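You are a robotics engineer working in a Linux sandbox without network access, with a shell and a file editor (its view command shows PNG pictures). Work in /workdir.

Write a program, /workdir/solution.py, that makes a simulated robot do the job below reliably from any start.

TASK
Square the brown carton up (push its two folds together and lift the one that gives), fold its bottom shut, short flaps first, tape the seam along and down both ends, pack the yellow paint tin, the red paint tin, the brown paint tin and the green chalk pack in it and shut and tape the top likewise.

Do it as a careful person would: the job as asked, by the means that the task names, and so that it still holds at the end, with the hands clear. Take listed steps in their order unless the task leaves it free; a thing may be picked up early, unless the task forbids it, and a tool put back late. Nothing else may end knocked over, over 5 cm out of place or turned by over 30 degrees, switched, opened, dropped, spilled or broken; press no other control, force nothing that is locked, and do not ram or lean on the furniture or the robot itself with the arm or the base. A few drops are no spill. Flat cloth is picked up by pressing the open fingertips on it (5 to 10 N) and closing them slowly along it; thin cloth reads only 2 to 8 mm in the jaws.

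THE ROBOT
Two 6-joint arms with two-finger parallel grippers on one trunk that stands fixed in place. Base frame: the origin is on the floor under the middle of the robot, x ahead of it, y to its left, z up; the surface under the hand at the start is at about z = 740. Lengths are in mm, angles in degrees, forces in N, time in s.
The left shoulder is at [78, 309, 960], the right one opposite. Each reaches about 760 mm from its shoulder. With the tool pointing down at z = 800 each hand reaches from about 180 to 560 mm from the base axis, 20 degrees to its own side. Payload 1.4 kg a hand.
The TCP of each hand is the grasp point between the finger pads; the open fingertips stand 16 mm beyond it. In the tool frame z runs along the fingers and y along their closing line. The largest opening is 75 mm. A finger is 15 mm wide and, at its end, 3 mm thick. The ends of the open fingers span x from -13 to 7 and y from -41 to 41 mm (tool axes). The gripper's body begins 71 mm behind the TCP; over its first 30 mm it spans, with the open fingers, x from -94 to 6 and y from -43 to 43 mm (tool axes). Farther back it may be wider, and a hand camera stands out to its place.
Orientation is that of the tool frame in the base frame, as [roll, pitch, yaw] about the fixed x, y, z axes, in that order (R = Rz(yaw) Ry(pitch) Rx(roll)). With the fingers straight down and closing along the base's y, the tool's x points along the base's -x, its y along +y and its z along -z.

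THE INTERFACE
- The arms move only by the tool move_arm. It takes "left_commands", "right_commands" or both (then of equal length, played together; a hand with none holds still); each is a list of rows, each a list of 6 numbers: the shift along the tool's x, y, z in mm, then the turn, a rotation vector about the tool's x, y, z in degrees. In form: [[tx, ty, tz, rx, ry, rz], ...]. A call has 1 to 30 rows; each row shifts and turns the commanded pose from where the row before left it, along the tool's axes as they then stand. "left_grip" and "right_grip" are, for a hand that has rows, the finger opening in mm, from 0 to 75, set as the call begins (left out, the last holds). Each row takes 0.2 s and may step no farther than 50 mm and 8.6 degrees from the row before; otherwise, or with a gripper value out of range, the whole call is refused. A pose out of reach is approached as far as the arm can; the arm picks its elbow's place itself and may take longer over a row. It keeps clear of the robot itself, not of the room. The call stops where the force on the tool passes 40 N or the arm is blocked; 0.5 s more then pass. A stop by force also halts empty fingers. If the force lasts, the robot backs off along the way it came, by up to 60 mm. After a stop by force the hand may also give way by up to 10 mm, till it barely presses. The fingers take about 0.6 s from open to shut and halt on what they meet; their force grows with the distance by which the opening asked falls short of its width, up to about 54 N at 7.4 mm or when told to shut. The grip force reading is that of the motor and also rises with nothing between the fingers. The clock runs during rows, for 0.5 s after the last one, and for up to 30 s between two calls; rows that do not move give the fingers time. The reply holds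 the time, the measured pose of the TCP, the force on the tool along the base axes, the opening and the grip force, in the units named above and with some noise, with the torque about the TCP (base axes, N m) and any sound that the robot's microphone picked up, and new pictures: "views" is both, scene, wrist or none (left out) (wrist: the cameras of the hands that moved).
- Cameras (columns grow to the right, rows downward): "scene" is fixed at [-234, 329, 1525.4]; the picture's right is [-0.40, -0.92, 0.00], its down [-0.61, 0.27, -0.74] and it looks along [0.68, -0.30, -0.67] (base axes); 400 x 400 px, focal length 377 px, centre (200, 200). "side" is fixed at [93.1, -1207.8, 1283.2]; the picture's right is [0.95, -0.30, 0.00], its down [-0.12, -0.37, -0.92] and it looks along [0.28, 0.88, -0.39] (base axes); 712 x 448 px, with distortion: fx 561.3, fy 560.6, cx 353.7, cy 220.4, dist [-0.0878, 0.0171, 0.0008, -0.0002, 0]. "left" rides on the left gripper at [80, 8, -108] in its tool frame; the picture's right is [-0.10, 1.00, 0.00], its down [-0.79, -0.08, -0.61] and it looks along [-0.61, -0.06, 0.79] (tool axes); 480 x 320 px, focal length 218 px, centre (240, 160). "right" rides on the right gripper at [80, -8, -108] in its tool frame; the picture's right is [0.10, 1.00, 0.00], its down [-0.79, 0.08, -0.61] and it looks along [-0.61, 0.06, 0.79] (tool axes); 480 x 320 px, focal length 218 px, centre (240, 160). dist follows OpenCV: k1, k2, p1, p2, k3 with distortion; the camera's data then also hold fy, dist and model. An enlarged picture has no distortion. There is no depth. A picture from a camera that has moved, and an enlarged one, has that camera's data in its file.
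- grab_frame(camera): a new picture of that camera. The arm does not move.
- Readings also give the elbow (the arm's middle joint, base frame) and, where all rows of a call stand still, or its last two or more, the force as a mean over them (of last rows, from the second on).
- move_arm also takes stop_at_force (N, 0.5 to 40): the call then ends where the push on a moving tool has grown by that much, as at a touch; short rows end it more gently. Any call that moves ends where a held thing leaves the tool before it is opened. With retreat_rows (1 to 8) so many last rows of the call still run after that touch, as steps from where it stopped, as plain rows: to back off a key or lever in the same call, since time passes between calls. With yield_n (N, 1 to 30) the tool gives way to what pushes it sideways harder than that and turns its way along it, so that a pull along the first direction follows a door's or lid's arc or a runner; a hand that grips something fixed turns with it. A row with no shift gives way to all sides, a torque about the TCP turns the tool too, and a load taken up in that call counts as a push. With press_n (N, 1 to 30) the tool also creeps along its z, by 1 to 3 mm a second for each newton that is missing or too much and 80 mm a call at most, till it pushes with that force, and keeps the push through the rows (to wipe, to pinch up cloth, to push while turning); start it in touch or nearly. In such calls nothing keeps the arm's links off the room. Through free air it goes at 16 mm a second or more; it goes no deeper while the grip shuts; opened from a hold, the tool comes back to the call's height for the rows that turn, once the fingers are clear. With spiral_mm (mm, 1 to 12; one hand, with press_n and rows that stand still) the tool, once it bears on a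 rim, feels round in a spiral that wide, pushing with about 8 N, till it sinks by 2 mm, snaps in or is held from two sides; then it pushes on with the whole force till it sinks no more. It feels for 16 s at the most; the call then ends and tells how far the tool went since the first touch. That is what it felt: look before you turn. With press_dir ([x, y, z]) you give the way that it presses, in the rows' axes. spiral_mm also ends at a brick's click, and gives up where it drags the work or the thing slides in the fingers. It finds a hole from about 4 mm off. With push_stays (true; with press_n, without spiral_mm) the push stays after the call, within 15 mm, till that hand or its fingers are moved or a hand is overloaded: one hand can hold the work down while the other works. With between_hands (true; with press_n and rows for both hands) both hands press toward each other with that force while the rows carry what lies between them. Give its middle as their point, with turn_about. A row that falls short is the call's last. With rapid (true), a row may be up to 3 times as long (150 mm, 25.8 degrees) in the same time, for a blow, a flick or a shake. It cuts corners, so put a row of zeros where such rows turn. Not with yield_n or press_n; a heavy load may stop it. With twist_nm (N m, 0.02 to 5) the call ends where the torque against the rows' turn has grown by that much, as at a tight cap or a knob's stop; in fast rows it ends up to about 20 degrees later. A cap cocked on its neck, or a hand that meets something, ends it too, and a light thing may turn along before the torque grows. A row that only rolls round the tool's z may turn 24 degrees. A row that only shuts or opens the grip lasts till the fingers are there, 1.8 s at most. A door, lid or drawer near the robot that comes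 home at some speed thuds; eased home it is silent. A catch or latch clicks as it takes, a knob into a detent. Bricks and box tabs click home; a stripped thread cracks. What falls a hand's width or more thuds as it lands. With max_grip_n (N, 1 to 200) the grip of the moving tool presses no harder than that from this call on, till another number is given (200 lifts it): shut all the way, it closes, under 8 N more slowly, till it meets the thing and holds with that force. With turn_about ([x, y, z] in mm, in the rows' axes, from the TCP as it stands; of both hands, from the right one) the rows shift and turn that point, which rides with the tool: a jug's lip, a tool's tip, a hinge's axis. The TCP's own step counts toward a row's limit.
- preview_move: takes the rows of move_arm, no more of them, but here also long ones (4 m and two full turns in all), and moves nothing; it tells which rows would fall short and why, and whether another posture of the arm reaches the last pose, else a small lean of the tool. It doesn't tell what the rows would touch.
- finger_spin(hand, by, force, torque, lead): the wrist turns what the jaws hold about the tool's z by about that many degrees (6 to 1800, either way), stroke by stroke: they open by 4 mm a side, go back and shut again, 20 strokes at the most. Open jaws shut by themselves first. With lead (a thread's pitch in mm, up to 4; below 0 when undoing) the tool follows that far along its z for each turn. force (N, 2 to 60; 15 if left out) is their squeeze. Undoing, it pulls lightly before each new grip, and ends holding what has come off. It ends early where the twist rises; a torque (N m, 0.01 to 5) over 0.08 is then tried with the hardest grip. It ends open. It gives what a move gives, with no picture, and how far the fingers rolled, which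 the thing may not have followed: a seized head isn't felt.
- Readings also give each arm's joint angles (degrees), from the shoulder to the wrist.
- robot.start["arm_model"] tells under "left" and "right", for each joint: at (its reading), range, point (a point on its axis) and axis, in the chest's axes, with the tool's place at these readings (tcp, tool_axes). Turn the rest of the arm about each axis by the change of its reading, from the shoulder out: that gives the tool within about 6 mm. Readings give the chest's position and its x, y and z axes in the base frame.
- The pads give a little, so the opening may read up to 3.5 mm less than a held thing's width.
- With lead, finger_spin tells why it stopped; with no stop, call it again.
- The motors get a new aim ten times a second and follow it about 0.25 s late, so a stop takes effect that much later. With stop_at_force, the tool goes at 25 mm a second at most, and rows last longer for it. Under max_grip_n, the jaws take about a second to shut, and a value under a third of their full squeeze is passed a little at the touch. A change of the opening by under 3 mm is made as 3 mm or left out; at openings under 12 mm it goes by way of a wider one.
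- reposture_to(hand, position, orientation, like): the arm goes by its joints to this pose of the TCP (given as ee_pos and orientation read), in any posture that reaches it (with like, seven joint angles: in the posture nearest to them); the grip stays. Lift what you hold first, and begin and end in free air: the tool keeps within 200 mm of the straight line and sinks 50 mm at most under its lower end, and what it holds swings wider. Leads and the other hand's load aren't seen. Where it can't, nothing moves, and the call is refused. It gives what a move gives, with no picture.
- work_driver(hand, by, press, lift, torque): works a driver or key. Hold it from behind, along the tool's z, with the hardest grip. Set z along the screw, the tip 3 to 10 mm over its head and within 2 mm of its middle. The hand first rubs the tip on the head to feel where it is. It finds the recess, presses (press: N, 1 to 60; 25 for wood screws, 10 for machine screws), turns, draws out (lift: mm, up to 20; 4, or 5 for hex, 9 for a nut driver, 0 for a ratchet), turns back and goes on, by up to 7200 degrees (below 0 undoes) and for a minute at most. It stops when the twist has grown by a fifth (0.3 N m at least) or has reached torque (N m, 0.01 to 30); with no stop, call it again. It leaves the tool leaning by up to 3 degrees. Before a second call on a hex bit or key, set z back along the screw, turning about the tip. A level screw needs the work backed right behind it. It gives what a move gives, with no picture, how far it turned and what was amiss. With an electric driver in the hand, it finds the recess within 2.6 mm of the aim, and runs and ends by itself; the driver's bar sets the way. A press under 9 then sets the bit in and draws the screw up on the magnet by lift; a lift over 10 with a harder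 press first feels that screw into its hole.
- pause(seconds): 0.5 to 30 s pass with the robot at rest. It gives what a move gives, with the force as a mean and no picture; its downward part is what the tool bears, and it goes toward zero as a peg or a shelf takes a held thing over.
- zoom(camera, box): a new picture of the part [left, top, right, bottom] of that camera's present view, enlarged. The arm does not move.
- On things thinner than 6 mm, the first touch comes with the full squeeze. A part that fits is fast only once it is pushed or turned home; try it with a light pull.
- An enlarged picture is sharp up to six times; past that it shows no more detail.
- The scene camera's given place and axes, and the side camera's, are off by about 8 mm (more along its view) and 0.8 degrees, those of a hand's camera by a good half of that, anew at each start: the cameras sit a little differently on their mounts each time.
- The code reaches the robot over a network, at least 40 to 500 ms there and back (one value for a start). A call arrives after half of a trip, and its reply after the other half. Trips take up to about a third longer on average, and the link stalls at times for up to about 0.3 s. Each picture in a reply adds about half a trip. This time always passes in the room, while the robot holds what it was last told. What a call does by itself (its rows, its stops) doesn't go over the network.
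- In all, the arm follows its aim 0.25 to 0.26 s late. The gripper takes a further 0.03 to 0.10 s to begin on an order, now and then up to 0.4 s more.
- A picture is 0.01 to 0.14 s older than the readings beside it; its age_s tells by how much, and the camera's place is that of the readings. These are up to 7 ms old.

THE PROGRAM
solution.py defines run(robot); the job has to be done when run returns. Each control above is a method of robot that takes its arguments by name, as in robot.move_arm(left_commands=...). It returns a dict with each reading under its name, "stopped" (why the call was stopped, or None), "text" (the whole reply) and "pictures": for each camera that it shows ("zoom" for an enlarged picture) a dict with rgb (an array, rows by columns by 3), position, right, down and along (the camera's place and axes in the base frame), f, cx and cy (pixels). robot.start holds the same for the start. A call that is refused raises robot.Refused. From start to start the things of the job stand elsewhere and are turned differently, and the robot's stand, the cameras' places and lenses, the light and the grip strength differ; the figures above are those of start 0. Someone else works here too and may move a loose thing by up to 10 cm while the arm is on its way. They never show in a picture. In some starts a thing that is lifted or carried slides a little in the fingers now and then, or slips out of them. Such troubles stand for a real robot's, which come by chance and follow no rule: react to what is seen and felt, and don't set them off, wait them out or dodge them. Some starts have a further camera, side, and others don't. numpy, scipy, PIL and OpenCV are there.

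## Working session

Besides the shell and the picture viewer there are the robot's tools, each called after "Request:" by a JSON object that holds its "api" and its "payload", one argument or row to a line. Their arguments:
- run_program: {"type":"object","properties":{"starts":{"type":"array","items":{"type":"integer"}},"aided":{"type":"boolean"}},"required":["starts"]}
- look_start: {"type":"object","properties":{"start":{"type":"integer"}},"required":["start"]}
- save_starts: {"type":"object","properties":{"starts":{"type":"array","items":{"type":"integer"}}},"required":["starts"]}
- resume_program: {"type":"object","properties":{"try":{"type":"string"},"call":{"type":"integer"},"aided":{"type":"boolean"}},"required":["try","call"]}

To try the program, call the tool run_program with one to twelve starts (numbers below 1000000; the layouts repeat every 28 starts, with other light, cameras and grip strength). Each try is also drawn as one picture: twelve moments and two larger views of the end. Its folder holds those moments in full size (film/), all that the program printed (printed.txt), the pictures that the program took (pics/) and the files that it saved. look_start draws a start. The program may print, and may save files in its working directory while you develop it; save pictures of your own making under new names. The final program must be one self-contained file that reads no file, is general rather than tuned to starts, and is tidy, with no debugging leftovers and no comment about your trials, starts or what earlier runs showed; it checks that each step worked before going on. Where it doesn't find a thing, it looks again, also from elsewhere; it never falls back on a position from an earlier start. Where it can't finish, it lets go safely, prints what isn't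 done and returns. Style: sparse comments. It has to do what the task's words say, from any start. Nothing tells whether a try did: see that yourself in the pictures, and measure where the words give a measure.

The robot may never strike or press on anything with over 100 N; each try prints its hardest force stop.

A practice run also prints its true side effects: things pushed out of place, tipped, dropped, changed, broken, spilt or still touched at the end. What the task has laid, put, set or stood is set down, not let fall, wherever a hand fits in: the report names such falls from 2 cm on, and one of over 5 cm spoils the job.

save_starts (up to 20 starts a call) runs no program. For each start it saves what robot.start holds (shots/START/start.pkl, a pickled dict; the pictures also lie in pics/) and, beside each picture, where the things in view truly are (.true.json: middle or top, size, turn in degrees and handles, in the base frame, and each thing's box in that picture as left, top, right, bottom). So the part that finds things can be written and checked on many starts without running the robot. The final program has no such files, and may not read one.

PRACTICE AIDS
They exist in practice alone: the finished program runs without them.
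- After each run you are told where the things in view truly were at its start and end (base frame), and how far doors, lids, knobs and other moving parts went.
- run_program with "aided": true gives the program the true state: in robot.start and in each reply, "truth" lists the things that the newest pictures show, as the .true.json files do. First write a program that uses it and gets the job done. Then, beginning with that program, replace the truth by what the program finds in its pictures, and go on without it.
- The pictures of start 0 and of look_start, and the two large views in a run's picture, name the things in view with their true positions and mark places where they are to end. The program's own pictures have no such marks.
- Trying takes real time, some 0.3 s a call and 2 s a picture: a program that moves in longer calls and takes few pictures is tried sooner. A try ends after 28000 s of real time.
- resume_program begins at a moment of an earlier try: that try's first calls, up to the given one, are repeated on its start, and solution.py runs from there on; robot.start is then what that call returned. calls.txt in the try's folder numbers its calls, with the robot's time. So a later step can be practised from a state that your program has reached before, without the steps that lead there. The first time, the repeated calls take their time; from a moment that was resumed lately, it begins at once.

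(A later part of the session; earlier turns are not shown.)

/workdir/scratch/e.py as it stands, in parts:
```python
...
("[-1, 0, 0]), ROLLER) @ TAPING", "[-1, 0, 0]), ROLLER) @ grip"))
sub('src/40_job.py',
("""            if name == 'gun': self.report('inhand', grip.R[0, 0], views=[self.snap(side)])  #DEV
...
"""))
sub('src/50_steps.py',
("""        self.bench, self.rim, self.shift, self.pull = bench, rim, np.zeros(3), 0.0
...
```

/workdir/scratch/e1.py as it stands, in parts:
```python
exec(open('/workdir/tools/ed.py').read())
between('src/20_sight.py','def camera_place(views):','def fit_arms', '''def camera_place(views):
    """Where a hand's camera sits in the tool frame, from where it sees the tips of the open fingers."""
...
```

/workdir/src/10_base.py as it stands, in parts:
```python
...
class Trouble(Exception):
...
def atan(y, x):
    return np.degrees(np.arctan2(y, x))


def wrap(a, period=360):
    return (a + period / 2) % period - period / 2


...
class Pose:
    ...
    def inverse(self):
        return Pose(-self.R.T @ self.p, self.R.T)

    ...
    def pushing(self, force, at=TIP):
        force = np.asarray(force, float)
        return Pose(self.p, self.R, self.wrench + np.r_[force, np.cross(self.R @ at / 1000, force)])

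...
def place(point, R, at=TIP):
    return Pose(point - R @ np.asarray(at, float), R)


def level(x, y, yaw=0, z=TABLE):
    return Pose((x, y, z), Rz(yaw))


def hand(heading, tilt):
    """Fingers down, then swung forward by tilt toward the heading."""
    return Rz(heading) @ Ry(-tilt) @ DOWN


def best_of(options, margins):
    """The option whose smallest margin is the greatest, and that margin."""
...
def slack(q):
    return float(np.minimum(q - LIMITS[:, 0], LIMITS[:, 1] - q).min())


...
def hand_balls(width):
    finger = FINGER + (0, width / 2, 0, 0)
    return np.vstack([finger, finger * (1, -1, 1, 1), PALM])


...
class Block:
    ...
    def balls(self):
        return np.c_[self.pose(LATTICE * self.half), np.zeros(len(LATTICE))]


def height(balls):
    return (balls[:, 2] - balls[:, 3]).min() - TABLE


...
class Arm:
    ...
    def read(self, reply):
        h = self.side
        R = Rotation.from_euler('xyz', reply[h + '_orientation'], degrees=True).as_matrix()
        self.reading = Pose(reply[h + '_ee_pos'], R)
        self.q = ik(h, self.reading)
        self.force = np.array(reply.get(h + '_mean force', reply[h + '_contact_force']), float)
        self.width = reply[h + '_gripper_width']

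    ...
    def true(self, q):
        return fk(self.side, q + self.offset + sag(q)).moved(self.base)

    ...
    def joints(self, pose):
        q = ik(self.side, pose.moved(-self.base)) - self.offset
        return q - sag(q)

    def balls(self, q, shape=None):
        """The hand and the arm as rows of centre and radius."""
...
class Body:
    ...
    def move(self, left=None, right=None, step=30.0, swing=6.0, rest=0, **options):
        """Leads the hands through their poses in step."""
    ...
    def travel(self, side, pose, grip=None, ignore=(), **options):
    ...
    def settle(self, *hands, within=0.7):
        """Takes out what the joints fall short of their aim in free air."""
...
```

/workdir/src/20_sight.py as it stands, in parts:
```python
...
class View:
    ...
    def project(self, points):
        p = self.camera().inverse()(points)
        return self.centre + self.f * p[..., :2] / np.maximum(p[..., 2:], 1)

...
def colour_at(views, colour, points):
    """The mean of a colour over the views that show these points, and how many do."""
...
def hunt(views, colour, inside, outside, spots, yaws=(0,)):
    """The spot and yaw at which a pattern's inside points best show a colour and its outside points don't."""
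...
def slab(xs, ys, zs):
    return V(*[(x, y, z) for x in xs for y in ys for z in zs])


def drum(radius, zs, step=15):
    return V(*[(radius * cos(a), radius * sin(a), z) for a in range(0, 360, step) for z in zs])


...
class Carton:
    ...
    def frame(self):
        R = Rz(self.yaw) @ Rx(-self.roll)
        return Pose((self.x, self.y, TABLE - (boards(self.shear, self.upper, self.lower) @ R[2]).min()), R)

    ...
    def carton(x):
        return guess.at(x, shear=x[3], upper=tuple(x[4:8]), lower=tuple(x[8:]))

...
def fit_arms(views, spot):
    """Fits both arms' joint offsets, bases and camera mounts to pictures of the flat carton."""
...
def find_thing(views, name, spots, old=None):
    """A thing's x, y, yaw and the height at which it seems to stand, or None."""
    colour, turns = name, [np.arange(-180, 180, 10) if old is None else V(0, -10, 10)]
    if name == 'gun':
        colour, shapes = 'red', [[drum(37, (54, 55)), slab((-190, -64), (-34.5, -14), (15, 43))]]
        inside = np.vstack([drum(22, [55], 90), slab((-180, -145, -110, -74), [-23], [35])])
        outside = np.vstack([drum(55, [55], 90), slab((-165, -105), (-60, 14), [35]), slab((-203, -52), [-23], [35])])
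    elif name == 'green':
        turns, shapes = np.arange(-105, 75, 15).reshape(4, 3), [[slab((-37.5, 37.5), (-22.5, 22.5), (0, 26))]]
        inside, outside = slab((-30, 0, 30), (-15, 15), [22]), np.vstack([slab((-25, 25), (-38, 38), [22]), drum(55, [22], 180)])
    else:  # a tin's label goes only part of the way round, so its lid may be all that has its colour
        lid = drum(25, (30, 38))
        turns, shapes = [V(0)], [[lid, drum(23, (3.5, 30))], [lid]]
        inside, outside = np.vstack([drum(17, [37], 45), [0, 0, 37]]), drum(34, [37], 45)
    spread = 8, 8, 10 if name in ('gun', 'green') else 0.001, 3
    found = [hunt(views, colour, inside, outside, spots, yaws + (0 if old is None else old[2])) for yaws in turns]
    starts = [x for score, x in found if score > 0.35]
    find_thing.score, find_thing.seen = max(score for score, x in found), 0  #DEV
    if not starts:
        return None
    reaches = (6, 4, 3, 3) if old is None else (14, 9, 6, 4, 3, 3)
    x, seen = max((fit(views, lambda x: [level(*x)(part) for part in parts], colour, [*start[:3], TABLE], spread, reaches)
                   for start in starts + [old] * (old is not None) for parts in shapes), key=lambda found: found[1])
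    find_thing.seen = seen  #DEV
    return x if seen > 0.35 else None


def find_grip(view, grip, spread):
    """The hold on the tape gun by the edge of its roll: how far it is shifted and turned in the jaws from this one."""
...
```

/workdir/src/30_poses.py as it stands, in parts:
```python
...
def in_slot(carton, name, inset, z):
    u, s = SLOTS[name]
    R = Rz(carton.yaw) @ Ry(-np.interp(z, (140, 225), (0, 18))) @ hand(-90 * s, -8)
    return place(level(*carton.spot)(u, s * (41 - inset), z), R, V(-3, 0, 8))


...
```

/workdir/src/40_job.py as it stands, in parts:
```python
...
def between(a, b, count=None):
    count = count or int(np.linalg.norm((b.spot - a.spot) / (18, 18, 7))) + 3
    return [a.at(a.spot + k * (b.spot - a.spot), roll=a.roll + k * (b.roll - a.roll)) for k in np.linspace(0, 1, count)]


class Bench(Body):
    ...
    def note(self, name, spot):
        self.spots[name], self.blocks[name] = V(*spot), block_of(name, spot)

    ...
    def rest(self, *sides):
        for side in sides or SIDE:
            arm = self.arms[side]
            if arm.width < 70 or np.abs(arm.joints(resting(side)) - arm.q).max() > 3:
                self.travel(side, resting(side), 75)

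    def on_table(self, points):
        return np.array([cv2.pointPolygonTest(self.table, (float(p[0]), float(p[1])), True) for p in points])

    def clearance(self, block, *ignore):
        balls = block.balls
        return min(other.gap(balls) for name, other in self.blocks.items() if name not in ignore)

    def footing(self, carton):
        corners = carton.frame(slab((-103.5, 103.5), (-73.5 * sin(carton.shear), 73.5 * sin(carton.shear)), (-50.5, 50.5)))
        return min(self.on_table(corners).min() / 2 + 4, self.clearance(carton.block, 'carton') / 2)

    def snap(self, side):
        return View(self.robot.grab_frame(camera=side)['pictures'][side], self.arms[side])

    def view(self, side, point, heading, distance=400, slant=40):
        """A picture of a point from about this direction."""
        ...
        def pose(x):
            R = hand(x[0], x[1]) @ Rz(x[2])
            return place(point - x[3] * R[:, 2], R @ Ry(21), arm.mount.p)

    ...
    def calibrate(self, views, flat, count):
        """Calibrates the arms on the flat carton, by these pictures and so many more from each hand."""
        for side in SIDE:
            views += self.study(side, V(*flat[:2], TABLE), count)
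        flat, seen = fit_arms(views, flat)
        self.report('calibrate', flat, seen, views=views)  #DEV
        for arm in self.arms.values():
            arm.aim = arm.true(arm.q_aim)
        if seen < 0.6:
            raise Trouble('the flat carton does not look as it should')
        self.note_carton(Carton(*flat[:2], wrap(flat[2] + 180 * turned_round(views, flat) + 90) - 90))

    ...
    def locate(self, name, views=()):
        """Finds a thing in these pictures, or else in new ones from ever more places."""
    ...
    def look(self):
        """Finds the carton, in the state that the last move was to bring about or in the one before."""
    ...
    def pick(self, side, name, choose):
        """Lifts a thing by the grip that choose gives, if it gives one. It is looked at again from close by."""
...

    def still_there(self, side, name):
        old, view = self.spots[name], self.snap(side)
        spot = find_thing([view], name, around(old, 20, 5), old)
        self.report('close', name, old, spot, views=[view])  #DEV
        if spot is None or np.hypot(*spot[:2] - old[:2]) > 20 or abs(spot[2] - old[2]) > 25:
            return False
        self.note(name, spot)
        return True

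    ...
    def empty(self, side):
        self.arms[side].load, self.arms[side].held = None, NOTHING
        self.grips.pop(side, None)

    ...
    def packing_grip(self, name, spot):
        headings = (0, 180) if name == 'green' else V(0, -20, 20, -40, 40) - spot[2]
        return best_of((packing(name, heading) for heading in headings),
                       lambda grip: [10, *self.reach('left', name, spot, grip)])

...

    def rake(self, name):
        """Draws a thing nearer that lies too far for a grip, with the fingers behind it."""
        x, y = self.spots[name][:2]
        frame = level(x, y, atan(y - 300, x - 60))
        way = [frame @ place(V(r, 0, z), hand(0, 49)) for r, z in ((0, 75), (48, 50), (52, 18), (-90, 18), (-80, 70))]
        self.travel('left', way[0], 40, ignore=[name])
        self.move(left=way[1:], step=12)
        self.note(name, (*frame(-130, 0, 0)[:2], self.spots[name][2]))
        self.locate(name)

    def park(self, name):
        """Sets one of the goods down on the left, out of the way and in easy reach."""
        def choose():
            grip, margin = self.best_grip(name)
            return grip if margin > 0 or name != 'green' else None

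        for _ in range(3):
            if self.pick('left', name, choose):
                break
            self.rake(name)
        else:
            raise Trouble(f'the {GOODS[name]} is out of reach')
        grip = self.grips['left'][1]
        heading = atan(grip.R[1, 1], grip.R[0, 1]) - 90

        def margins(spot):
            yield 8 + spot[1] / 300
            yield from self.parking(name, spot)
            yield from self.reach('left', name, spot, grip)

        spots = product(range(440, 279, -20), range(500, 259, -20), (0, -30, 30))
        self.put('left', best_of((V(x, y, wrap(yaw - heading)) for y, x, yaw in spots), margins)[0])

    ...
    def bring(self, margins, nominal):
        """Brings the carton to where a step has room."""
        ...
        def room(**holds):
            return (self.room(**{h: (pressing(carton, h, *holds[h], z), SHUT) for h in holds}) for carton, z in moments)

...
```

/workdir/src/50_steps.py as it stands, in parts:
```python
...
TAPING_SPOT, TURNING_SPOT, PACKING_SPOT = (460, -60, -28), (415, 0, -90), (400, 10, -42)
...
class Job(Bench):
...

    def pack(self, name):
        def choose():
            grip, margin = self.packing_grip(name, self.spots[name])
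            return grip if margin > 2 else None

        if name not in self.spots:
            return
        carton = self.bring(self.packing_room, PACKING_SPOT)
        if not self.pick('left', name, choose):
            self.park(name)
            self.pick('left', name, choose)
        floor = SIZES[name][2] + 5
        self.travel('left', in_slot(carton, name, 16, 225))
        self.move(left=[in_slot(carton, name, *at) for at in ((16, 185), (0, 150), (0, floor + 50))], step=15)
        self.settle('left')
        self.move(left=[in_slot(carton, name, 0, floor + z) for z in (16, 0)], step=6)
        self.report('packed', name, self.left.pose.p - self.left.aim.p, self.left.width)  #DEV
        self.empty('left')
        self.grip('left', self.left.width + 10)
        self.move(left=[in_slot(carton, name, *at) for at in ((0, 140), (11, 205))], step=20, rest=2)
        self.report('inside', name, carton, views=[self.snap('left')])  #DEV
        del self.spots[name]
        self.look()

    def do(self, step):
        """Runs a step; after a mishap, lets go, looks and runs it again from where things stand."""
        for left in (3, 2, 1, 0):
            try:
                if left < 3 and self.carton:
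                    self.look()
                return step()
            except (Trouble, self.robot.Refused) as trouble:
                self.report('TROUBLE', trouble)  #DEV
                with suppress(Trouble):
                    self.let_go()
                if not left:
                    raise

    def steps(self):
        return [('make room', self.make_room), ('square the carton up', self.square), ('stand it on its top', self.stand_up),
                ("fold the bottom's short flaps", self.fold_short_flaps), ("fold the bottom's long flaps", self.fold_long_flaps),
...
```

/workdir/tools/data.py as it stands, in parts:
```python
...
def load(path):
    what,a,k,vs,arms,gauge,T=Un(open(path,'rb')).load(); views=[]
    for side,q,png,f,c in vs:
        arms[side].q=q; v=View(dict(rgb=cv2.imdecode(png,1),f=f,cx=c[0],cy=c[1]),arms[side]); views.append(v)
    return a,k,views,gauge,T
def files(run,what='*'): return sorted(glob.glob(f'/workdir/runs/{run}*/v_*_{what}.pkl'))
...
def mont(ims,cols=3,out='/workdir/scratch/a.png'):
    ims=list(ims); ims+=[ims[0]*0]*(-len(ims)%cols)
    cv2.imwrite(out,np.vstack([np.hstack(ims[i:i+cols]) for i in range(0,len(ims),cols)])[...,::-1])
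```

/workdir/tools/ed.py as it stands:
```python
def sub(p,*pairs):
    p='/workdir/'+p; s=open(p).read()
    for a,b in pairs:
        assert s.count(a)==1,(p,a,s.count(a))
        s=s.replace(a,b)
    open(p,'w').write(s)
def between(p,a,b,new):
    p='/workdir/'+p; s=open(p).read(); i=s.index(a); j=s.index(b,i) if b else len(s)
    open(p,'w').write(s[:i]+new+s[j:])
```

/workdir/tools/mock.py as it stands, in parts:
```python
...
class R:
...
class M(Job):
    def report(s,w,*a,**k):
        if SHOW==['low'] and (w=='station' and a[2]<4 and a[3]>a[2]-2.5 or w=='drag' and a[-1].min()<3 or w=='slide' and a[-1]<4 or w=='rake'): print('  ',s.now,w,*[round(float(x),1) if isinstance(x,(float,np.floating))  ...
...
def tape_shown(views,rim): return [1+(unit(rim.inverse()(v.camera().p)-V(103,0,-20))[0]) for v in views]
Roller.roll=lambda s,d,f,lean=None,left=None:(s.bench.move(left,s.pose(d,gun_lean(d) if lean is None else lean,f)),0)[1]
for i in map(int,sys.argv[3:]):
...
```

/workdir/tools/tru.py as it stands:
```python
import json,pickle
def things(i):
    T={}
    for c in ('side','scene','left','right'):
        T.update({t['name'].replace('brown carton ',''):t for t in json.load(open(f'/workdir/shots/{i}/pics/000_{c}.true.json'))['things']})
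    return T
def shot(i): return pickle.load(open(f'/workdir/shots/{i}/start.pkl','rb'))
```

```bash
cd /workdir; cat > scratch/t14.py <<'E'
exec(open('/workdir/tools/data.py').read())
sys.path.insert(0,'/workdir/tools')
from tru import shot
b=Body(type('R',(),dict(start=shot(0))))
arm=b.left
for r in (640,670,690,710,730):
  for z in (18,50,75):
    o=[]
    for tilt in range(35,75,5):
        p=level(60+r,300,0)@place(V(0,0,z),hand(0,tilt)); q=arm.joints(p)
        o.append('%d:%4.0f/%3.0f'%(tilt,slack(q),height(arm.balls(q,hand_balls(40))[16:])))
    print(r,z,*o)
L=pickle.load(open('/workdir/scratch/layouts.pkl','rb'))
for i,l in enumerate(L) if isinstance(L,list) else L.items():
    print(i,[(n[0],round(np.hypot(l[n][0]-60,l[n][1]-300)),round(np.hypot(l[n][0]-60,l[n][1]+300))) for n in GOODS], 'chalk yaw vs bearing',round(wrap(l['green'][2]-atan(l['green'][1]-300,l['green'][0]-60),180)))
E
python3 scratch/t14.py; grep -v "^.*look\|roll" runs/109_start14/log.txt | cut -c1-220 | head -40
```

```text
640 18 35:  -6/ 61 40:  14/ 48 45:  25/ 35 50:  34/ 21 55:  41/  7 60:  47/ -6 65:  51/-20 70:  43/-33
640 50 35: -11/ 93 40:  12/ 80 45:  24/ 67 50:  34/ 53 55:  41/ 39 60:  48/ 26 65:  53/ 12 70:  47/ -1
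640 75 35: -25/123 40:   9/105 45:  23/ 92 50:  33/ 78 55:  41/ 64 60:  47/ 51 65:  53/ 37 70:  50/ 24
670 18 35: -61/179 40: -29/ 70 45:   5/ 35 50:  18/ 22 55:  28/  8 60:  35/ -6 65:  40/-19 70:  44/-33
670 50 35: -66/188 40: -32/117 45:   4/ 67 50:  18/ 54 55:  28/ 40 60:  35/ 26 65:  41/ 13 70:  45/ -1
670 75 35: -72/192 40: -37/162 45:   1/ 92 50:  17/ 79 55:  27/ 65 60:  35/ 51 65:  41/ 38 70:  46/ 24
690 18 35: -94/178 40: -60/174 45: -29/ 61 50:   4/ 22 55:  16/  9 60:  25/ -5 65:  31/-19 70:  35/-32
690 50 35: -99/187 40: -64/186 45: -32/103 50:   3/ 54 55:  16/ 41 60:  25/ 27 65:  32/ 13 70:  37/ -0
690 75 35:-105/192 40: -69/190 45: -36/145 50:   1/ 79 55:  15/ 66 60:  25/ 52 65:  32/ 38 70:  38/ 25
710 18 35:-128/177 40: -93/173 45: -61/168 50: -32/ 62 55:  -0/  9 60:  12/ -5 65:  20/-18 70:  25/-32
710 50 35:-133/186 40: -97/185 45: -64/183 50: -34/ 98 55:  -0/ 41 60:  13/ 27 65:  22/ 14 70:  27/  0
710 75 35:-139/191 40:-102/190 45: -68/188 50: -37/135 55:  -1/ 66 60:  13/ 52 65:  22/ 39 70:  28/ 25
730 18 35:-163/176 40:-127/172 45: -94/167 50: -64/161 55: -38/ 74 60:  -8/ -4 65:   6/-18 70:  13/-31
730 50 35:-168/172 40:-131/185 45: -97/182 50: -66/177 55: -38/103 60:  -6/ 28 65:   8/ 14 70:  16/  1
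730 75 35:-174/150 40:-136/189 45:-101/187 50: -69/185 55: -40/135 60:  -6/ 53 65:   8/ 39 70:  17/ 26
0 [('y', 418, 443), ('r', 327, 581), ('b', 461, 563), ('g', 292, 462)] chalk yaw vs bearing -76
1 [('y', 370, 440), ('r', 488, 407), ('b', 445, 588), ('g', 345, 565)] chalk yaw vs bearing -34
2 [('y', 584, 642), ('r', 403, 649), ('b', 345, 527), ('g', 454, 577)] chalk yaw vs bearing 32
3 [('y', 466, 683), ('r', 481, 607), ('b', 548, 713), ('g', 523, 816)] chalk yaw vs bearing -21
4 [('y', 474, 452), ('r', 574, 582), ('b', 403, 615), ('g', 371, 487)] chalk yaw vs bearing 75
5 [('y', 320, 590), ('r', 326, 692), ('b', 288, 484), ('g', 546, 748)] chalk yaw vs bearing 7
6 [('y', 410, 638), ('r', 570, 693), ('b', 414, 731), ('g', 282, 659)] chalk yaw vs bearing -69
7 [('y', 578, 450), ('r', 402, 501), ('b', 533, 511), ('g', 302, 505)] chalk yaw vs bearing -72
8 [('y', 447, 668), ('r', 536, 747), ('b', 427, 509), ('g', 283, 581)] chalk yaw vs bearing -62
9 [('y', 613, 688), ('r', 452, 639), ('b', 474, 553), ('g', 361, 431)] chalk yaw vs bearing 52
10 [('y', 540, 759), ('r', 516, 548), ('b', 424, 508), ('g', 352, 577)] chalk yaw vs bearing -15
11 [('y', 496, 532), ('r', 409, 548), ('b', 381, 422), ('g', 473, 679)] chalk yaw vs bearing 36
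12 [('y', 484, 534), ('r', 592, 630), ('b', 337, 439), ('g', 246, 615)] chalk yaw vs bearing 48
13 [('y', 530, 613), ('r', 263, 481), ('b', 395, 636), ('g', 394, 342)] chalk yaw vs bearing -12
14 [('y', 495, 793), ('r', 350, 613), ('b', 460, 660), ('g', 628, 719)] chalk yaw vs bearing -89
15 [('y', 609, 755), ('r', 473, 623), ('b', 693, 879), ('g', 394, 542)] chalk yaw vs bearing -18
16 [('y', 619, 645), ('r', 463, 462), ('b', 596, 730), ('g', 416, 540)] chalk yaw vs bearing 32
17 [('y', 211, 554), ('r', 447, 579), ('b', 418, 698), ('g', 358, 439)] chalk yaw vs bearing 54
18 [('y', 530, 561), ('r', 479, 668), ('b', 331, 546), ('g', 283, 439)] chalk yaw vs bearing -10
19 [('y', 532, 709), ('r', 616, 767), ('b', 454, 590), ('g', 363, 644)] chalk yaw vs bearing -83
20 [('y', 561, 681), ('r', 328, 569), ('b', 527, 758), ('g', 332, 453)] chalk yaw vs bearing -65
21 [('y', 687, 711), ('r', 440, 547), ('b', 504, 666), ('g', 486, 729)] chalk yaw vs bearing -22
22 [('y', 416, 588), ('r', 519, 741), ('b', 300, 486), ('g', 614, 704)] chalk yaw vs bearing -68
23 [('y', 523, 546), ('r', 418, 441), ('b', 446, 559), ('g', 536, 680)] chalk yaw vs bearing 70
24 [('y', 341, 561), ('r', 471, 581), ('b', 406, 493), ('g', 646, 716)] chalk yaw vs bearing 26
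25 [('y', 483, 761), ('r', 226, 668), ('b', 306, 584), ('g', 365, 746)] chalk yaw vs bearing 22
26 [('y', 537, 796), ('r', 401, 624), ('b', 490, 614), ('g', 299, 678)] chalk yaw vs bearing 69
27 [('y', 400, 708), ('r', 449, 443), ('b', 402, 616), ('g', 551, 575)] chalk yaw vs bearing 73
0 == 0 make room t0 real 0 cpu 0
39 calibrate [ 476.4 -148.   -69.1] 0.77 true [ 471.1 -140. ] -68.30 [-0.2 -2.4  1.7 -1.8  0.8 -1.7] [-1.3 -0.3  0.   0.6 -0.4  2.5]
39 survey leaflet[ 907. -212.  -98.] gun[ 554.3 -473.8    7.7  741.6] yellow[568.7 323.3   0.  734.5] red[402.7 209.8   0.  736.6] brown[508.  183.5   0.  737.7] green[666.7  93.4  70.8 736.2] gun [-1.2  2.6] yellow [ 2.
41 close gun [ 554.3 -473.8    7.7  741.6] [ 552.9 -478.5    7.1  737.8] 0.88 0.90 true [ 555.5 -476.4  769. ] 7.00 0
43 close gun [ 552.9 -478.5    7.1  737.8] [ 554.  -476.5    7.1  737.2] 0.82 0.95 true [ 555.5 -476.4  769. ] 7.00 0
52 inhand -0.91
65 close gun [ 402.3 -555.8   44. ] [ 398.2 -559.6   43.5  740.9] 0.88 0.93 true [ 401.7 -557.   769. ] 44.00 0
68 close red [402.7 209.8   0.  736.6] [393.3 216.9   0.  737.3] 1.00 0.56 true [408.1 203.9 759. ] -160.00 0
70 close red [393.3 216.9   0.  737.3] [385.4 220.6   0.  740.4] 1.00 0.48 true [408.1 203.9 759. ] -160.00 0
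88 close red [460.  440.   14.7] [470.1 443.7  14.7 739.8] 1.00 0.63 true [488.1 422.8 759. ] -146.00 0
90 close brown [508.  183.5   0.  737.7] [501.7 192.5   0.  740.2] 0.94 0.56 true [515.7 177.4 759. ] -164.00 0
92 close brown [501.7 192.5   0.  740.2] [498.1 196.4   0.  740.1] 0.92 0.50 true [515.7 177.4 759. ] -164.00 0
110 close brown [400.  380.   14.6] [404.8 382.8  14.6 738.5] 0.94 0.56 true [422.3 364.7 759. ] -149.00 0
111 TROUBLE out of reach make_room clear_table park rake move steer
112   LIMIT left [-17.2  19.   84.   20.   28.   89.    2. ]
129 TROUBLE out of reach make_room clear_table park rake move steer
130   LIMIT left [-17.2  19.   84.   20.   28.   89.    2. ]
147 TROUBLE out of reach make_room clear_table park rake move steer
148   LIMIT left [-17.2  19.   84.   20.   28.   89.    2. ]
165 TROUBLE out of reach make_room clear_table park rake move steer
166   LIMIT left [-17.2  19.   84.   20.   28.   89.    2. ]
170 FAILED (, line 1837, in do , line 1521, in make_room , line 1304, in clear_table , line 1285, in park , line 1272, in rake , line 367, in move , line 322, in steer) Trouble('out of reach')
```

```bash
cd /workdir; cat > scratch/e2.py <<'E'
exec(open('/workdir/tools/ed.py').read())
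between('src/40_job.py','    def rake(self, name):','    def park(self, name):','''    def rake(self, name):
        """Draws a thing nearer that lies too far for a grip, with the fingertips pressed on its top."""
        x, y = self.spots[name][:2]
        top = level(x, y, atan(y - 300, x - 60), TABLE + SIZES[name][2])

        def at(out, z, force=0, tilt=None):
            return (top @ place(V(out, 0, z), hand(0, tilt or lean), V(4, 0, 16))).pushing(-force * UP)

        lean = best_of(range(30, 61, 3), lambda tilt: (10, *(self.room(name, left=(at(5, z, 0, tilt), SHUT)) for z in (0, 50))))[0]
        self.travel('left', at(5, 50), 14, ignore=[name])
        self.move(left=at(5, 15), step=12)
        self.settle('left', within=2)
        self.move(left=[at(5, 0, 6), at(-120, 0, 6).pushing(-2 * top.R[:, 0]), at(-120, 0), at(-120, 60)], step=8)
        self.note(name, (*top(-120, 0, 0)[:2], self.spots[name][2]))
        self.locate(name)

''')
sub('src/40_job.py',("return grip if margin > 0 or name != 'green' else None","return grip if margin > (0 if name == 'green' else -6) else None"),
("""        flat, seen = fit_arms(views, flat)
        self.report('calibrate', flat, seen, views=views)  #DEV
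        for arm in self.arms.values():
            arm.aim = arm.true(arm.q_aim)
        if seen < 0.6:""","""        flat, seen = fit_arms(views, flat)
        self.report('calibrate', flat, seen, views=views)  #DEV
        for arm in self.arms.values():
            arm.aim = arm.true(arm.q_aim)
        if seen < 0.8:"""))
sub('src/20_sight.py',("starts = [x for score, x in found if score > 0.35]\n","starts = [x for score, x in found if score > 0.35] + [old] * (old is not None)\n"),
("for start in starts + [old] * (old is not None) for parts in shapes","for start in starts for parts in shapes"))
sub('tools/mock.py',("Roller.roll=lambda s,d,f,lean=None,left=None:(s.bench.move(","def find_grip(v,g,s): return g\nRoller.roll=lambda s,d,f,lean=None,left=None:(setattr(s,'heard','rip') or s.bench.move("))
E
python3 scratch/e2.py; (python3 tools/mock.py low 15 0 1 2 3 4 5 6 7 8 9 10 11 12 13 > scratch/m1.txt 2>&1 &  python3 tools/mock.py low 15 14 15 16 17 18 19 20 21 22 23 24 25 26 27 > scratch/m2.txt 2>&1; wait); cat scratch/m1.txt scratch/m2.txt | cut -c1-200
```

```text
start 0
   13 station taping_room [460  90 -16] 2.1 2.1
  calls 571 cpu 30
start 1
  calls 574 cpu 26
start 2
  calls 565 cpu 22
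start 3
   LIMIT 2 left [-10.  17.  53.  27.  89.  45. -66.]
   LIMIT 2 left [ -4.  17.  51.  33.  85.  45. -66.]
   3 station short_flaps_room [465 -30 -96] -0.8 -0.8
   3 station short_flaps_room [465 -30 -96] -0.8 -0.8
   5 station taping_room [505   0 -28] -0.2 -0.2
   TROUBLE 5 out of reach
  calls 200 cpu 13
start 4
  calls 568 cpu 25
start 5
  calls 556 cpu 21
start 6
  calls 521 cpu 21
start 7
  calls 570 cpu 27
start 8
  calls 564 cpu 26
start 9
  calls 567 cpu 25
start 10
  calls 592 cpu 24
start 11
  calls 568 cpu 23
start 12
  calls 554 cpu 23
start 13
  calls 569 cpu 24
start 14
   0 rake green
  calls 593 cpu 25
start 15
   HIT 0 left stand -11
  calls 591 cpu 28
start 16
   11 drag [475. 130. -24.] [460.  20. -56.] (-90, 73.5) [(35, 135), (55, 180)] [ 0. 20.]
  calls 624 cpu 32
start 17
  calls 543 cpu 27
start 18
  calls 568 cpu 24
start 19
  calls 601 cpu 28
start 20
  calls 575 cpu 24
start 21
   10 rake green
  calls 620 cpu 29
start 22
   0 rake green
  calls 548 cpu 22
start 23
  calls 596 cpu 22
start 24
  calls 606 cpu 23
start 25
  calls 521 cpu 21
start 26
  calls 552 cpu 22
start 27
  calls 582 cpu 22
```

```bash
cd /workdir; cat > scratch/t15.py <<'E'
exec(open('/workdir/tools/data.py').read())
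ims=[]
for f in files(sys.argv[1],'inside'):
    a,k,views,gauge,T=load(f); v=views[0]; name,carton=a
    im=np.uint8(v.rgb)
    for n,(u,s) in SLOTS.items():
        p=v.project(level(*carton.spot)(u,s*41,SIZES[n][2]+7)); cv2.circle(im,np.int32(p).tolist(),3,(0,0,255),-1)
    ims.append(im)
mont(ims[:12],4)
E
python3 scratch/t15.py '109_start[0125]'; ls runs/10[89]*/v_*inside.pkl | wc -l
```

```text
44
```

View /workdir/scratch/a.png

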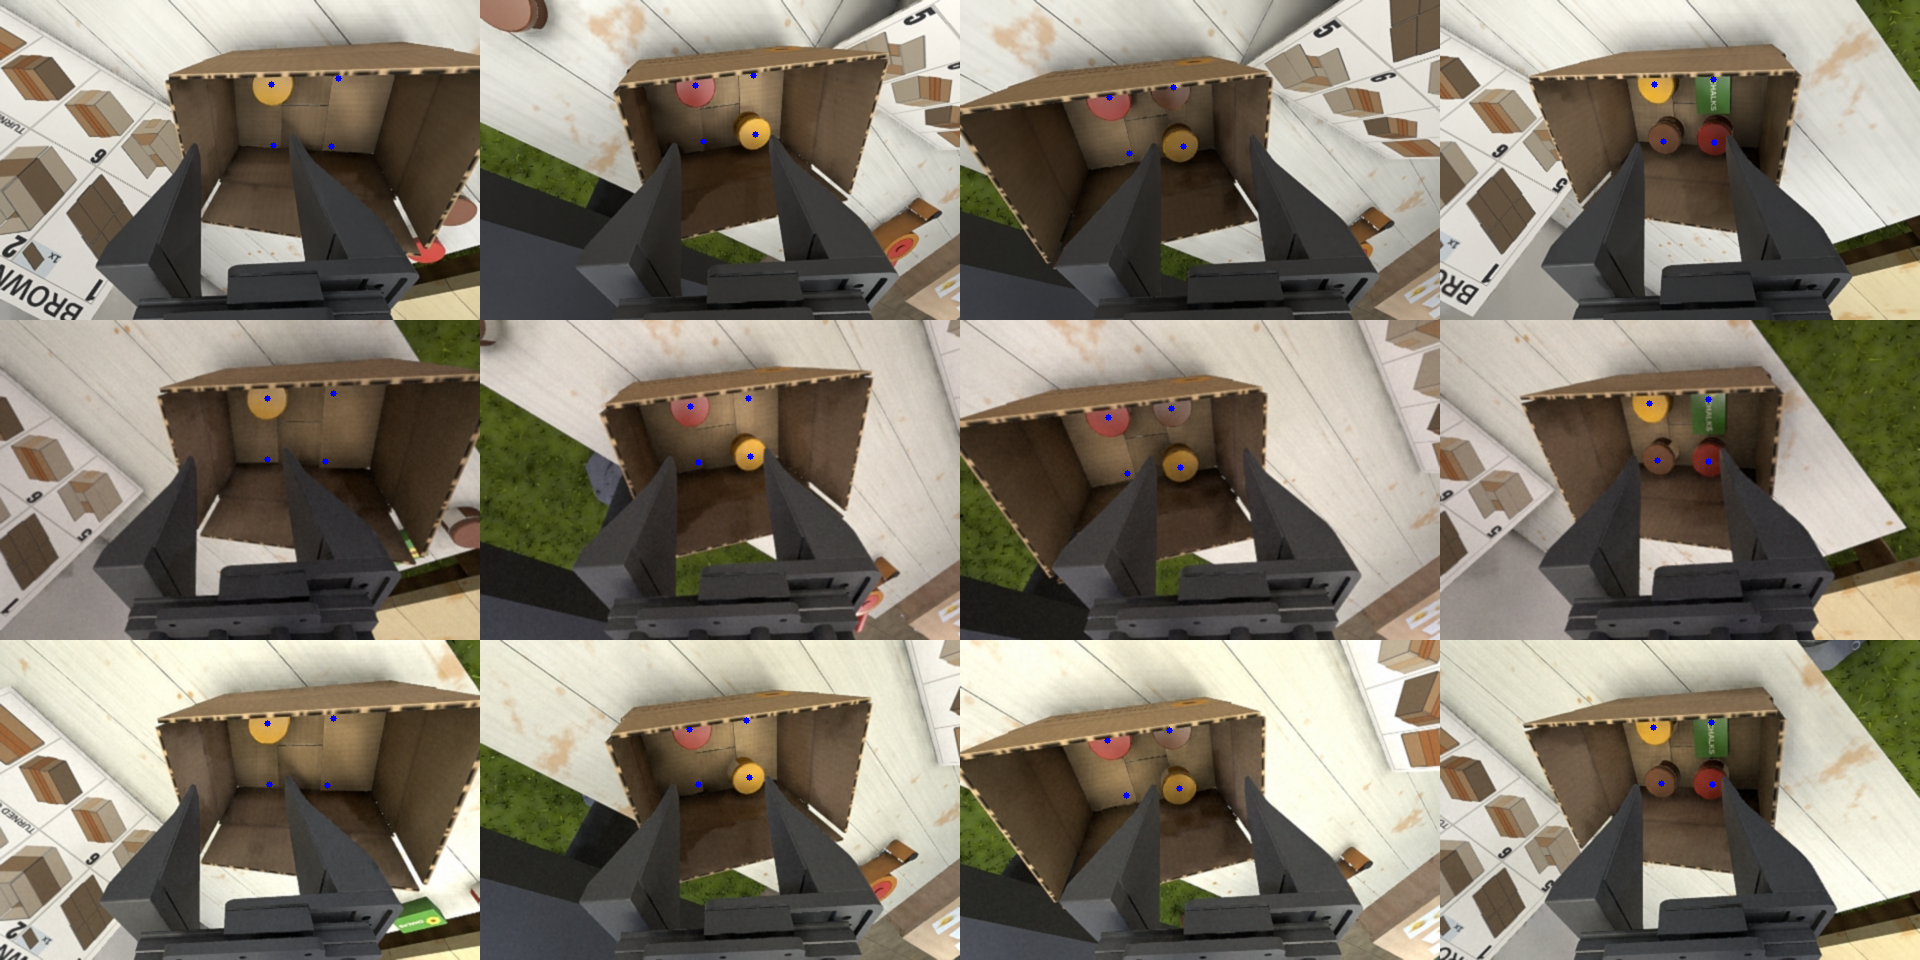

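```bash
cd /workdir; grep -h -B1 -A2 -E "STOP|missed" runs/10[0-9]_*/log.txt | grep -E "STOP|missed|TROUBLE" | cut -c1-170 | sed 's/^[0-9]* //' | sort | uniq -c | sort -rn | head -30
cat > scratch/t16.py <<'E'
exec(open('/workdir/tools/data.py').read())
for f in files('10[89]','inside'):
    a,k,views,gauge,T=load(f); name,carton=a; o=[]
    for n in GOODS:
        spots=level(*carton.spot)(slab(range(-80,81,5),range(-55,56,5),[SIZES[n][2]+7]))
        score,x=hunt(views,n,drum(9,[0],60),drum(9,[0],60)+1e4,spots)
        p=level(*carton.spot).inverse()(x[0],x[1],0)[:2]
        o.append('%s%s %.2f %s'%('*' if n==name else ' ',n[0],score,np.int32(p)))
    print(f[14:25],*o)
E
python3 scratch/t16.py
```

```text
      8 missed yellow 0.00
      2 missed green 0.00
      2 TROUBLE the arm was stopped (stopped in row 5 (left hand): the held thing left the tool; the commanded pose is now the measured one) make_room clear_table park put tr
      2 TROUBLE the arm was stopped (by the other arm) make_room calibrate study travel move send send
      2 STOP stopped in row 7 (right hand): the held thing left the tool; the commanded pose is now the measured one
      2 STOP stopped in row 5 (left hand): the held thing left the tool; the commanded pose is now the measured one
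      2 STOP None
      1 missed gun 0.00
      1 missed brown 0.00
      1 TROUBLE the yellow paint tin can not be picked up make_room clear_table park pick
      1 TROUBLE the arm was stopped (stopped in row 7 (right hand): the held thing left the tool; the commanded pose is now the measured one) tape run_tape travel move send s
      1 TROUBLE the arm was stopped (stopped in row 7 (left hand): the force on the tool passed its limit at 40 N (the readings are from after the stop); the commanded pose i
      1 TROUBLE the arm was stopped (stopped in row 27 (right hand): the arm was blocked; the commanded pose is now the measured one) square push_folds move send send
      1 STOP stopped in row 8 (left hand): the held thing left the tool; the commanded pose is now the measured one
      1 STOP stopped in row 7 (left hand): the force on the tool passed its limit at 40 N (the readings are from after the stop); the commanded pose is now the measured one
      1 STOP stopped in row 6 (left hand): the held thing left the tool; the commanded pose is now the measured one
      1 STOP stopped in row 3 (left hand): the force on the tool passed its limit at 40 N (the readings are from after the stop); the commanded pose is now the measured one
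      1 STOP stopped in row 27 (right hand): the arm was blocked; the commanded pose is now the measured one
      1 STOP stopped in row 2 (right hand): the arm was blocked; the commanded pose is now the measured one
108_start0/ *y 0.82 [ 45 -24]  r 0.00 [-55  55]  b 0.33 [-69  45]  g 0.00 [-79 -54]
108_start0/  y 1.00 [ 50 -35] *r 1.00 [-45  30]  b 0.33 [-30   9]  g 0.00 [-80 -55]
108_start0/  y 0.68 [ 30 -25]  r 1.00 [-45  29] *b 0.99 [30 24]  g 0.00 [-80 -55]
108_start0/  y 1.00 [ 35 -24]  r 1.00 [-35  25]  b 1.00 [25 25] *g 1.00 [-30  -9]
108_start1/ *y 0.62 [ 39 -25]  r 0.00 [-80 -55]  b 0.26 [-65  49]  g 0.00 [-80 -55]
108_start1/  y 0.99 [ 50 -44] *r 1.00 [-45  30]  b 0.32 [-55  50]  g 0.00 [-79 -54]
108_start1/  y 0.64 [ 35 -30]  r 1.00 [-49  35] *b 0.74 [30 25]  g 0.00 [-79 -54]
108_start1/  y 1.00 [ 35 -30]  r 1.00 [-39  25]  b 1.00 [25 35] *g 1.00 [-50 -25]
108_start2/ *y 0.74 [ 35 -25]  r 0.00 [-80 -55]  b 0.25 [80 45]  g 0.00 [-80 -55]
108_start2/  y 0.94 [ 44 -34] *r 1.00 [-49  35]  b 0.34 [-20  45]  g 0.00 [-80 -54]
108_start2/  y 0.79 [ 35 -29]  r 1.00 [-49  40] *b 0.91 [35 25]  g 0.00 [-79 -54]
108_start2/  y 1.00 [ 45 -30]  r 1.00 [-35  40]  b 1.00 [25 40] *g 1.00 [-45 -29]
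108_start4/ *y 0.69 [ 45 -25]  r 0.00 [-79 -55]  b 0.16 [80 50]  g 0.00 [-79 -55]
108_start4/  y 0.81 [ 40 -30] *r 1.00 [-44  30]  b 0.34 [-20  45]  g 0.00 [-80 -55]
108_start4/  y 0.55 [ 35 -35]  r 1.00 [-49  35] *b 0.93 [30 30]  g 0.00 [-79 -55]
108_start4/  y 1.00 [ 35 -29]  r 1.00 [-30  50]  b 1.00 [34 30] *g 1.00 [-50 -25]
108_start8/ *y 0.93 [ 45 -25]  r 0.00 [-80 -55]  b 0.32 [80 45]  g 0.00 [-80 -55]
108_start8/  y 1.00 [ 50 -30] *r 1.00 [-49  35]  b 0.33 [-54  40]  g 0.00 [-79 -55]
108_start8/  y 0.66 [ 35 -34]  r 1.00 [-50  35] *b 0.86 [30 24]  g 0.00 [-80 -55]
108_start8/  y 1.00 [ 24 -35]  r 1.00 [-45  29]  b 1.00 [39 30] *g 0.95 [-50 -30]
109_start0/ *y 0.86 [ 40 -25]  r 0.00 [-54  55]  b 0.26 [-69  45]  g 0.00 [-80 -54]
109_start0/  y 1.00 [ 49 -40] *r 1.00 [-50  35]  b 0.33 [-55  34]  g 0.00 [-80 -55]
109_start0/  y 0.73 [ 25 -30]  r 1.00 [-50  30] *b 1.00 [24 30]  g 0.00 [-80 -55]
109_start0/  y 1.00 [ 35 -30]  r 1.00 [-34  25]  b 1.00 [25 34] *g 1.00 [-49 -30]
109_start10 *y 0.66 [ 40 -25]  r 0.03 [-65  45]  b 0.53 [30 55]  g 0.00 [-80 -54]
109_start10  y 0.97 [ 45 -30] *r 1.00 [-50  34]  b 0.34 [-65  44]  g 0.00 [-80 -55]
109_start10  y 0.81 [ 30 -30]  r 1.00 [-50  34] *b 0.84 [30 30]  g 0.00 [-80 -55]
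109_start10  y 1.00 [ 45 -35]  r 1.00 [-34  35]  b 1.00 [25 35] *g 1.00 [-50 -10]
109_start20 *y 0.82 [ 39 -25]  r 0.00 [-80 -54]  b 0.31 [35 45]  g 0.00 [-80 -54]
109_start20  y 0.99 [ 50 -39] *r 1.00 [-40  30]  b 0.37 [-50  35]  g 0.00 [-80 -55]
109_start20  y 0.77 [ 30 -35]  r 1.00 [-40  30] *b 0.99 [40 30]  g 0.00 [-80 -55]
109_start20  y 1.00 [ 35 -30]  r 1.00 [-35  40]  b 1.00 [35 40] *g 1.00 [-25 -10]
109_start5/ *y 0.89 [ 40 -30]  r 0.09 [-69  45]  b 0.53 [65 55]  g 0.00 [-79 -55]
109_start5/  y 0.98 [ 45 -50] *r 1.00 [-39  30]  b 0.33 [-20  24]  g 0.00 [-80 -55]
109_start5/  y 0.67 [ 50 -30]  r 1.00 [-50  40] *b 0.79 [39 24]  g 0.00 [-80 -55]
109_start5/  y 1.00 [ 30 -34]  r 1.00 [-40  30]  b 1.00 [24 30] *g 1.00 [-49 -29]
109_start7/ *y 0.77 [ 40 -25]  r 0.00 [-80 -55]  b 0.31 [80 45]  g 0.00 [-80 -55]
109_start7/  y 0.79 [ 40 -30] *r 1.00 [-49  30]  b 0.31 [-65 -45]  g 0.00 [-79 -55]
109_start7/  y 0.74 [ 35 -30]  r 1.00 [-50  30] *b 1.00 [45 25]  g 0.00 [-80 -55]
109_start7/  y 1.00 [ 29 -30]  r 1.00 [-35  25]  b 1.00 [34 35] *g 0.99 [-45 -30]
109_start9/ *y 0.88 [ 44 -25]  r 0.05 [-75  50]  b 0.43 [80 50]  g 0.00 [-79 -54]
109_start9/  y 0.97 [ 44 -30] *r 1.00 [-50  30]  b 0.33 [-70 -50]  g 0.00 [-80 -55]
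109_start9/  y 0.75 [ 40 -24]  r 1.00 [-50  35] *b 0.97 [40 25]  g 0.00 [-80 -54]
109_start9/  y 1.00 [ 35 -29]  r 1.00 [-40  24]  b 0.96 [44 49] *g 1.00 [-50 -25]
```

```bash
cd /workdir; cat > scratch/e3.py <<'E'
exec(open('/workdir/tools/ed.py').read())
between('src/40_job.py','    def footing(self, carton):','    def snap(self','''    def footing(self, carton):
        """How well the carton is on the table and clear of the things; a corner may stand out over the edge."""
        half = V(103.5, 73.5 * sin(carton.shear), 50.5)
        corners, middles = carton.frame(half * V(*product((-1, 1), repeat=3))), carton.frame(half * np.r_[np.eye(3), -np.eye(3)])
        return min(self.on_table(corners).min() / 2 + 20, self.on_table(middles).min() / 2 + 4,
                   self.clearance(carton.block, 'carton') / 2)

''')
between('src/50_steps.py','    def pack(self, name):','    def do(self','''    def pack(self, name):
        if name not in self.blocks:
            if self.shows_inside(name):
                return self.rest()
            self.locate(name)
        self.set_in(name)
        if not self.shows_inside(name):
            raise Trouble(f'the {GOODS[name]} is not in the carton')
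        self.look()

    def set_in(self, name):
        def choose():
            grip, margin = self.packing_grip(name, self.spots[name])
            return grip if margin > 2 else None

        carton = self.bring(self.packing_room, PACKING_SPOT)
        if not self.pick('left', name, choose):
            self.park(name)
            if not self.pick('left', name, choose):
                raise Trouble(f'the {GOODS[name]} can not be taken for packing')
        floor = SIZES[name][2] + 5
        self.travel('left', in_slot(carton, name, 16, 225))
        self.move(left=[in_slot(carton, name, *at) for at in ((16, 185), (0, 150), (0, floor + 50))], step=15)
        self.settle('left')
        self.move(left=[in_slot(carton, name, 0, floor + z) for z in (16, 0)], step=6)
        self.report('packed', name, self.left.pose.p - self.left.aim.p, self.left.width)  #DEV
        self.empty('left')
        self.grip('left', self.left.width + 10)
        self.move(left=[in_slot(carton, name, *at) for at in ((0, 140), (11, 205))], step=20)

    def shows_inside(self, name):
        """Looks into the carton from above each slot in turn, till a thing's colour shows there."""
        spots = level(*self.carton.spot)(slab(range(-80, 81, 5), range(-50, 51, 5), [SIZES[name][2] + 7]))
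        for slot in sorted(SLOTS, key=lambda other: other != name):
            self.travel('left', in_slot(self.carton, slot, 16, 225), 75, rest=2)
            views = [self.snap('left')]
            shown = colour_at(views, name, spots[:, None] + drum(9, [0], 60))[0].mean(1).max()
            self.report('inside', name, self.carton, shown, views=views)  #DEV
            if shown > (0.65 if name == 'brown' else 0.3):
                return True
        return False

''')
sub('tools/mock.py',("    def still_there(","    def shows_inside(s,name): s.travel('left', in_slot(s.carton, name, 16, 225), 75); return True\n    def still_there("))
E
python3 scratch/e3.py; python3 tools/mock.py all 15 3 | cut -c1-200;  python3 tools/mock.py all 11 21 | tail -22| cut -c1-200; python3 tools/mock.py all 1 15 | cut -c1-200
```

```text
start 3
   put gun [ 450. -561.   38.]
   put red [480. 360.  23.]
   put yellow [440. 280.  42.]
   put brown [420. 400.  43.]
   station squaring_room [ 455 -120  -90] 10.0 6.9
   station squaring_room [ 455 -120  -90] 10.0 6.9
   station standing_room [420   0 -84] -14.9 -191.2
   station short_flaps_room [450   0 -96] 0.1 -14.9
   station short_flaps_room [450   0 -96] 0.1 0.1
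   station short_flaps_room [450   0 -96] 0.1 0.1
   station long_flaps_room [ 480 -120  -85] 10.0 -70.2
   drag [450.   0. -96.] [ 480. -120.  -85.] (0, 103.5) [(55, 195), (55, 180)] [12. 13.]
   station long_flaps_room [ 480 -120  -85] 10.0 10
   station long_flaps_room [ 480 -120  -85] 10.0 10
   station taping_room [490 -30 -28] 9.6 -456.1
   drag [ 480. -120.  -85.] [500.  20. -48.] (0, 103.5) [(55, 225), (45, 120)] [12.  7.]
   station taping_room [490 -30 -28] 9.6 -143.3
   drag [500.  20. -48.] [490. -30. -28.] (-90, 73.5) [(35, 120), (55, 135)] [ 9. 20.]
   station taping_room [490 -30 -28] 9.6 9.6
   put gun [ 450. -561.   38.]
   tape [np.float64(1.3032581697685863)] Carton(x=np.int64(490), y=np.int64(-30), yaw=np.int64(-28), roll=0, shear=85, upper=(90, 90, 90, 90), lower=(0, 0, 0, 0))
   station turning_room [460   0 -90] 4.9 -586.7
   drag [490. -30. -28.] [475. -30. -56.] (-90, 73.5) [(35, 120), (55, 195)] [ 9. 20.]
   station turning_room [460   0 -90] 4.9 -343.6
   drag [475. -30. -56.] [460.   0. -90.] (0, 103.5) [(55, 210), (55, 120)] [11.  9.]
   station turning_room [460   0 -90] 4.9 4.9
   station turning_room [460   0 -90] 4.9 4.9
   station turning_room [460   0 -90] 7.5 7.5
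   station turning_room [460   0 -90] 7.5 7.5
   station packing_room [475 100 -30] 1.9 -84.7
   drag [460.   0. -90.] [485. -30. -48.] (0, 103.5) [(55, 210), (45, 120)] [11.  6.]
   station packing_room [475 100 -30] 1.9 -126.6
   drag [485. -30. -48.] [475. 100. -30.] (-90, 73.5) [(35, 135), (55, 210)] [10. 20.]
   station packing_room [475 100 -30] 1.9 1.9
   LIMIT 7 left [-3. 23. 61. 34. 85. 82. 83.]
   station packing_room [490 190 -24] 9.2 1.9
   drag [475. 100. -30.] [490. 190. -24.] (-90, 73.5) [(45, 150), (55, 210)] [13. 20.]
   station packing_room [490 190 -24] 9.2 9.2
   station packing_room [490 190 -24] 9.2 9.2
   station packing_room [490 190 -24] 9.2 9.2
   put green [480. 360. -30.]
   station short_flaps_room [480   0 -96] 10.0 -673.2
   drag [490. 190. -24.] [475. -30. -56.] (-90, 73.5) [(35, 120), (55, 195)] [11. 20.]
   station short_flaps_room [480   0 -96] 10.0 -239.6
   drag [475. -30. -56.] [480.   0. -96.] (0, 103.5) [(55, 195), (45, 120)] [11.  6.]
   station short_flaps_room [480   0 -96] 10.0 10
   station short_flaps_room [480   0 -96] 10.0 10
   station long_flaps_room [ 480 -120  -91] 6.2 -119.7
   drag [480.   0. -96.] [ 480. -120.  -91.] (0, 103.5) [(55, 195), (55, 180)] [12. 13.]
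   station long_flaps_room [ 480 -120  -91] 6.2 6.2
   station long_flaps_room [ 480 -120  -91] 6.2 6.2
   station taping_room [505 -30 -28] 10.0 -473.2
   drag [ 480. -120.  -91.] [490. -30. -56.] (0, 103.5) [(55, 195), (45, 135)] [11.  7.]
   station taping_room [505 -30 -28] 10.0 -175.1
   drag [490. -30. -56.] [505. -30. -28.] (-90, 73.5) [(35, 120), (55, 195)] [10. 20.]
   station taping_room [505 -30 -28] 10.0 10
   put gun [ 450. -561.   38.]
   tape [np.float64(1.359028750388111)] Carton(x=np.int64(505), y=np.int64(-30), yaw=np.int64(-28), roll=0, shear=95, upper=(90, 90, 90, 90), lower=(90, 90, 90, 90))
   put gun [ 700. -470.    5.]
  calls 599 cpu 42
   station taping_room [460 -60 -28] 10.0 -56.0
   drag [440. -30. -48.] [460. -60. -28.] (-90, 73.5) [(45, 135), (55, 210)] [15. 20.]
   station taping_room [460 -60 -28] 10.0 10
   put gun [ 394. -552.   50.]
   tape [np.float64(1.303267053290452)] Carton(x=np.int64(460), y=np.int64(-60), yaw=np.int64(-28), roll=0, shear=85, upper=(90, 90, 90, 90), lower=(0, 0, 0, 0))
   station turning_room [445   0 -90] 10.0 -501.2
   drag [460. -60. -28.] [445. -30. -56.] (-90, 73.5) [(35, 135), (45, 210)] [ 9. 14.]
   station turning_room [445   0 -90] 10.0 -282.9
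   drag [445. -30. -56.] [445.   0. -90.] (0, 103.5) [(55, 210), (55, 135)] [11. 13.]
   station turning_room [445   0 -90] 10.0 10
   station turning_room [445   0 -90] 10.0 10
   station turning_room [445   0 -90] 10.0 10
   station turning_room [445   0 -90] 10.0 10
   station packing_room [445  70 -36] 10.0 -65.6
   drag [445.   0. -90.] [430. -30. -56.] (0, 103.5) [(55, 210), (55, 135)] [11. 13.]
   station packing_room [445  70 -36] 10.0 -62.1
   drag [430. -30. -56.] [445.  70. -36.] (-90, 73.5) [(35, 135), (45, 210)] [11. 14.]
   station packing_room [445  70 -36] 10.0 10
   station packing_room [445  70 -36] 10.0 10
   station packing_room [445  70 -36] 10.0 10
   station packing_room [445  70 -36] 10.0 10
  calls 415 cpu 10
start 15
   put gun [ 382. -556.   44.]
   put green [480. 360. 150.]
   put red [380. 340.  20.]
   put yellow [460. 280.  43.]
   put brown [340. 280.  35.]
   HIT 0 left stand -11
   station squaring_room [ 440 -120  -90] 10.0 -131.4
   slide [array([ 503., -166., -106.]), array([ 471., -143.,  -98.]), array([ 440., -120.,  -90.])] {'left': (-110, 0, 38), 'right': (145, 0, 10)} 12
   station squaring_room [ 440 -120  -90] 10.0 10
  calls 84 cpu 1
```

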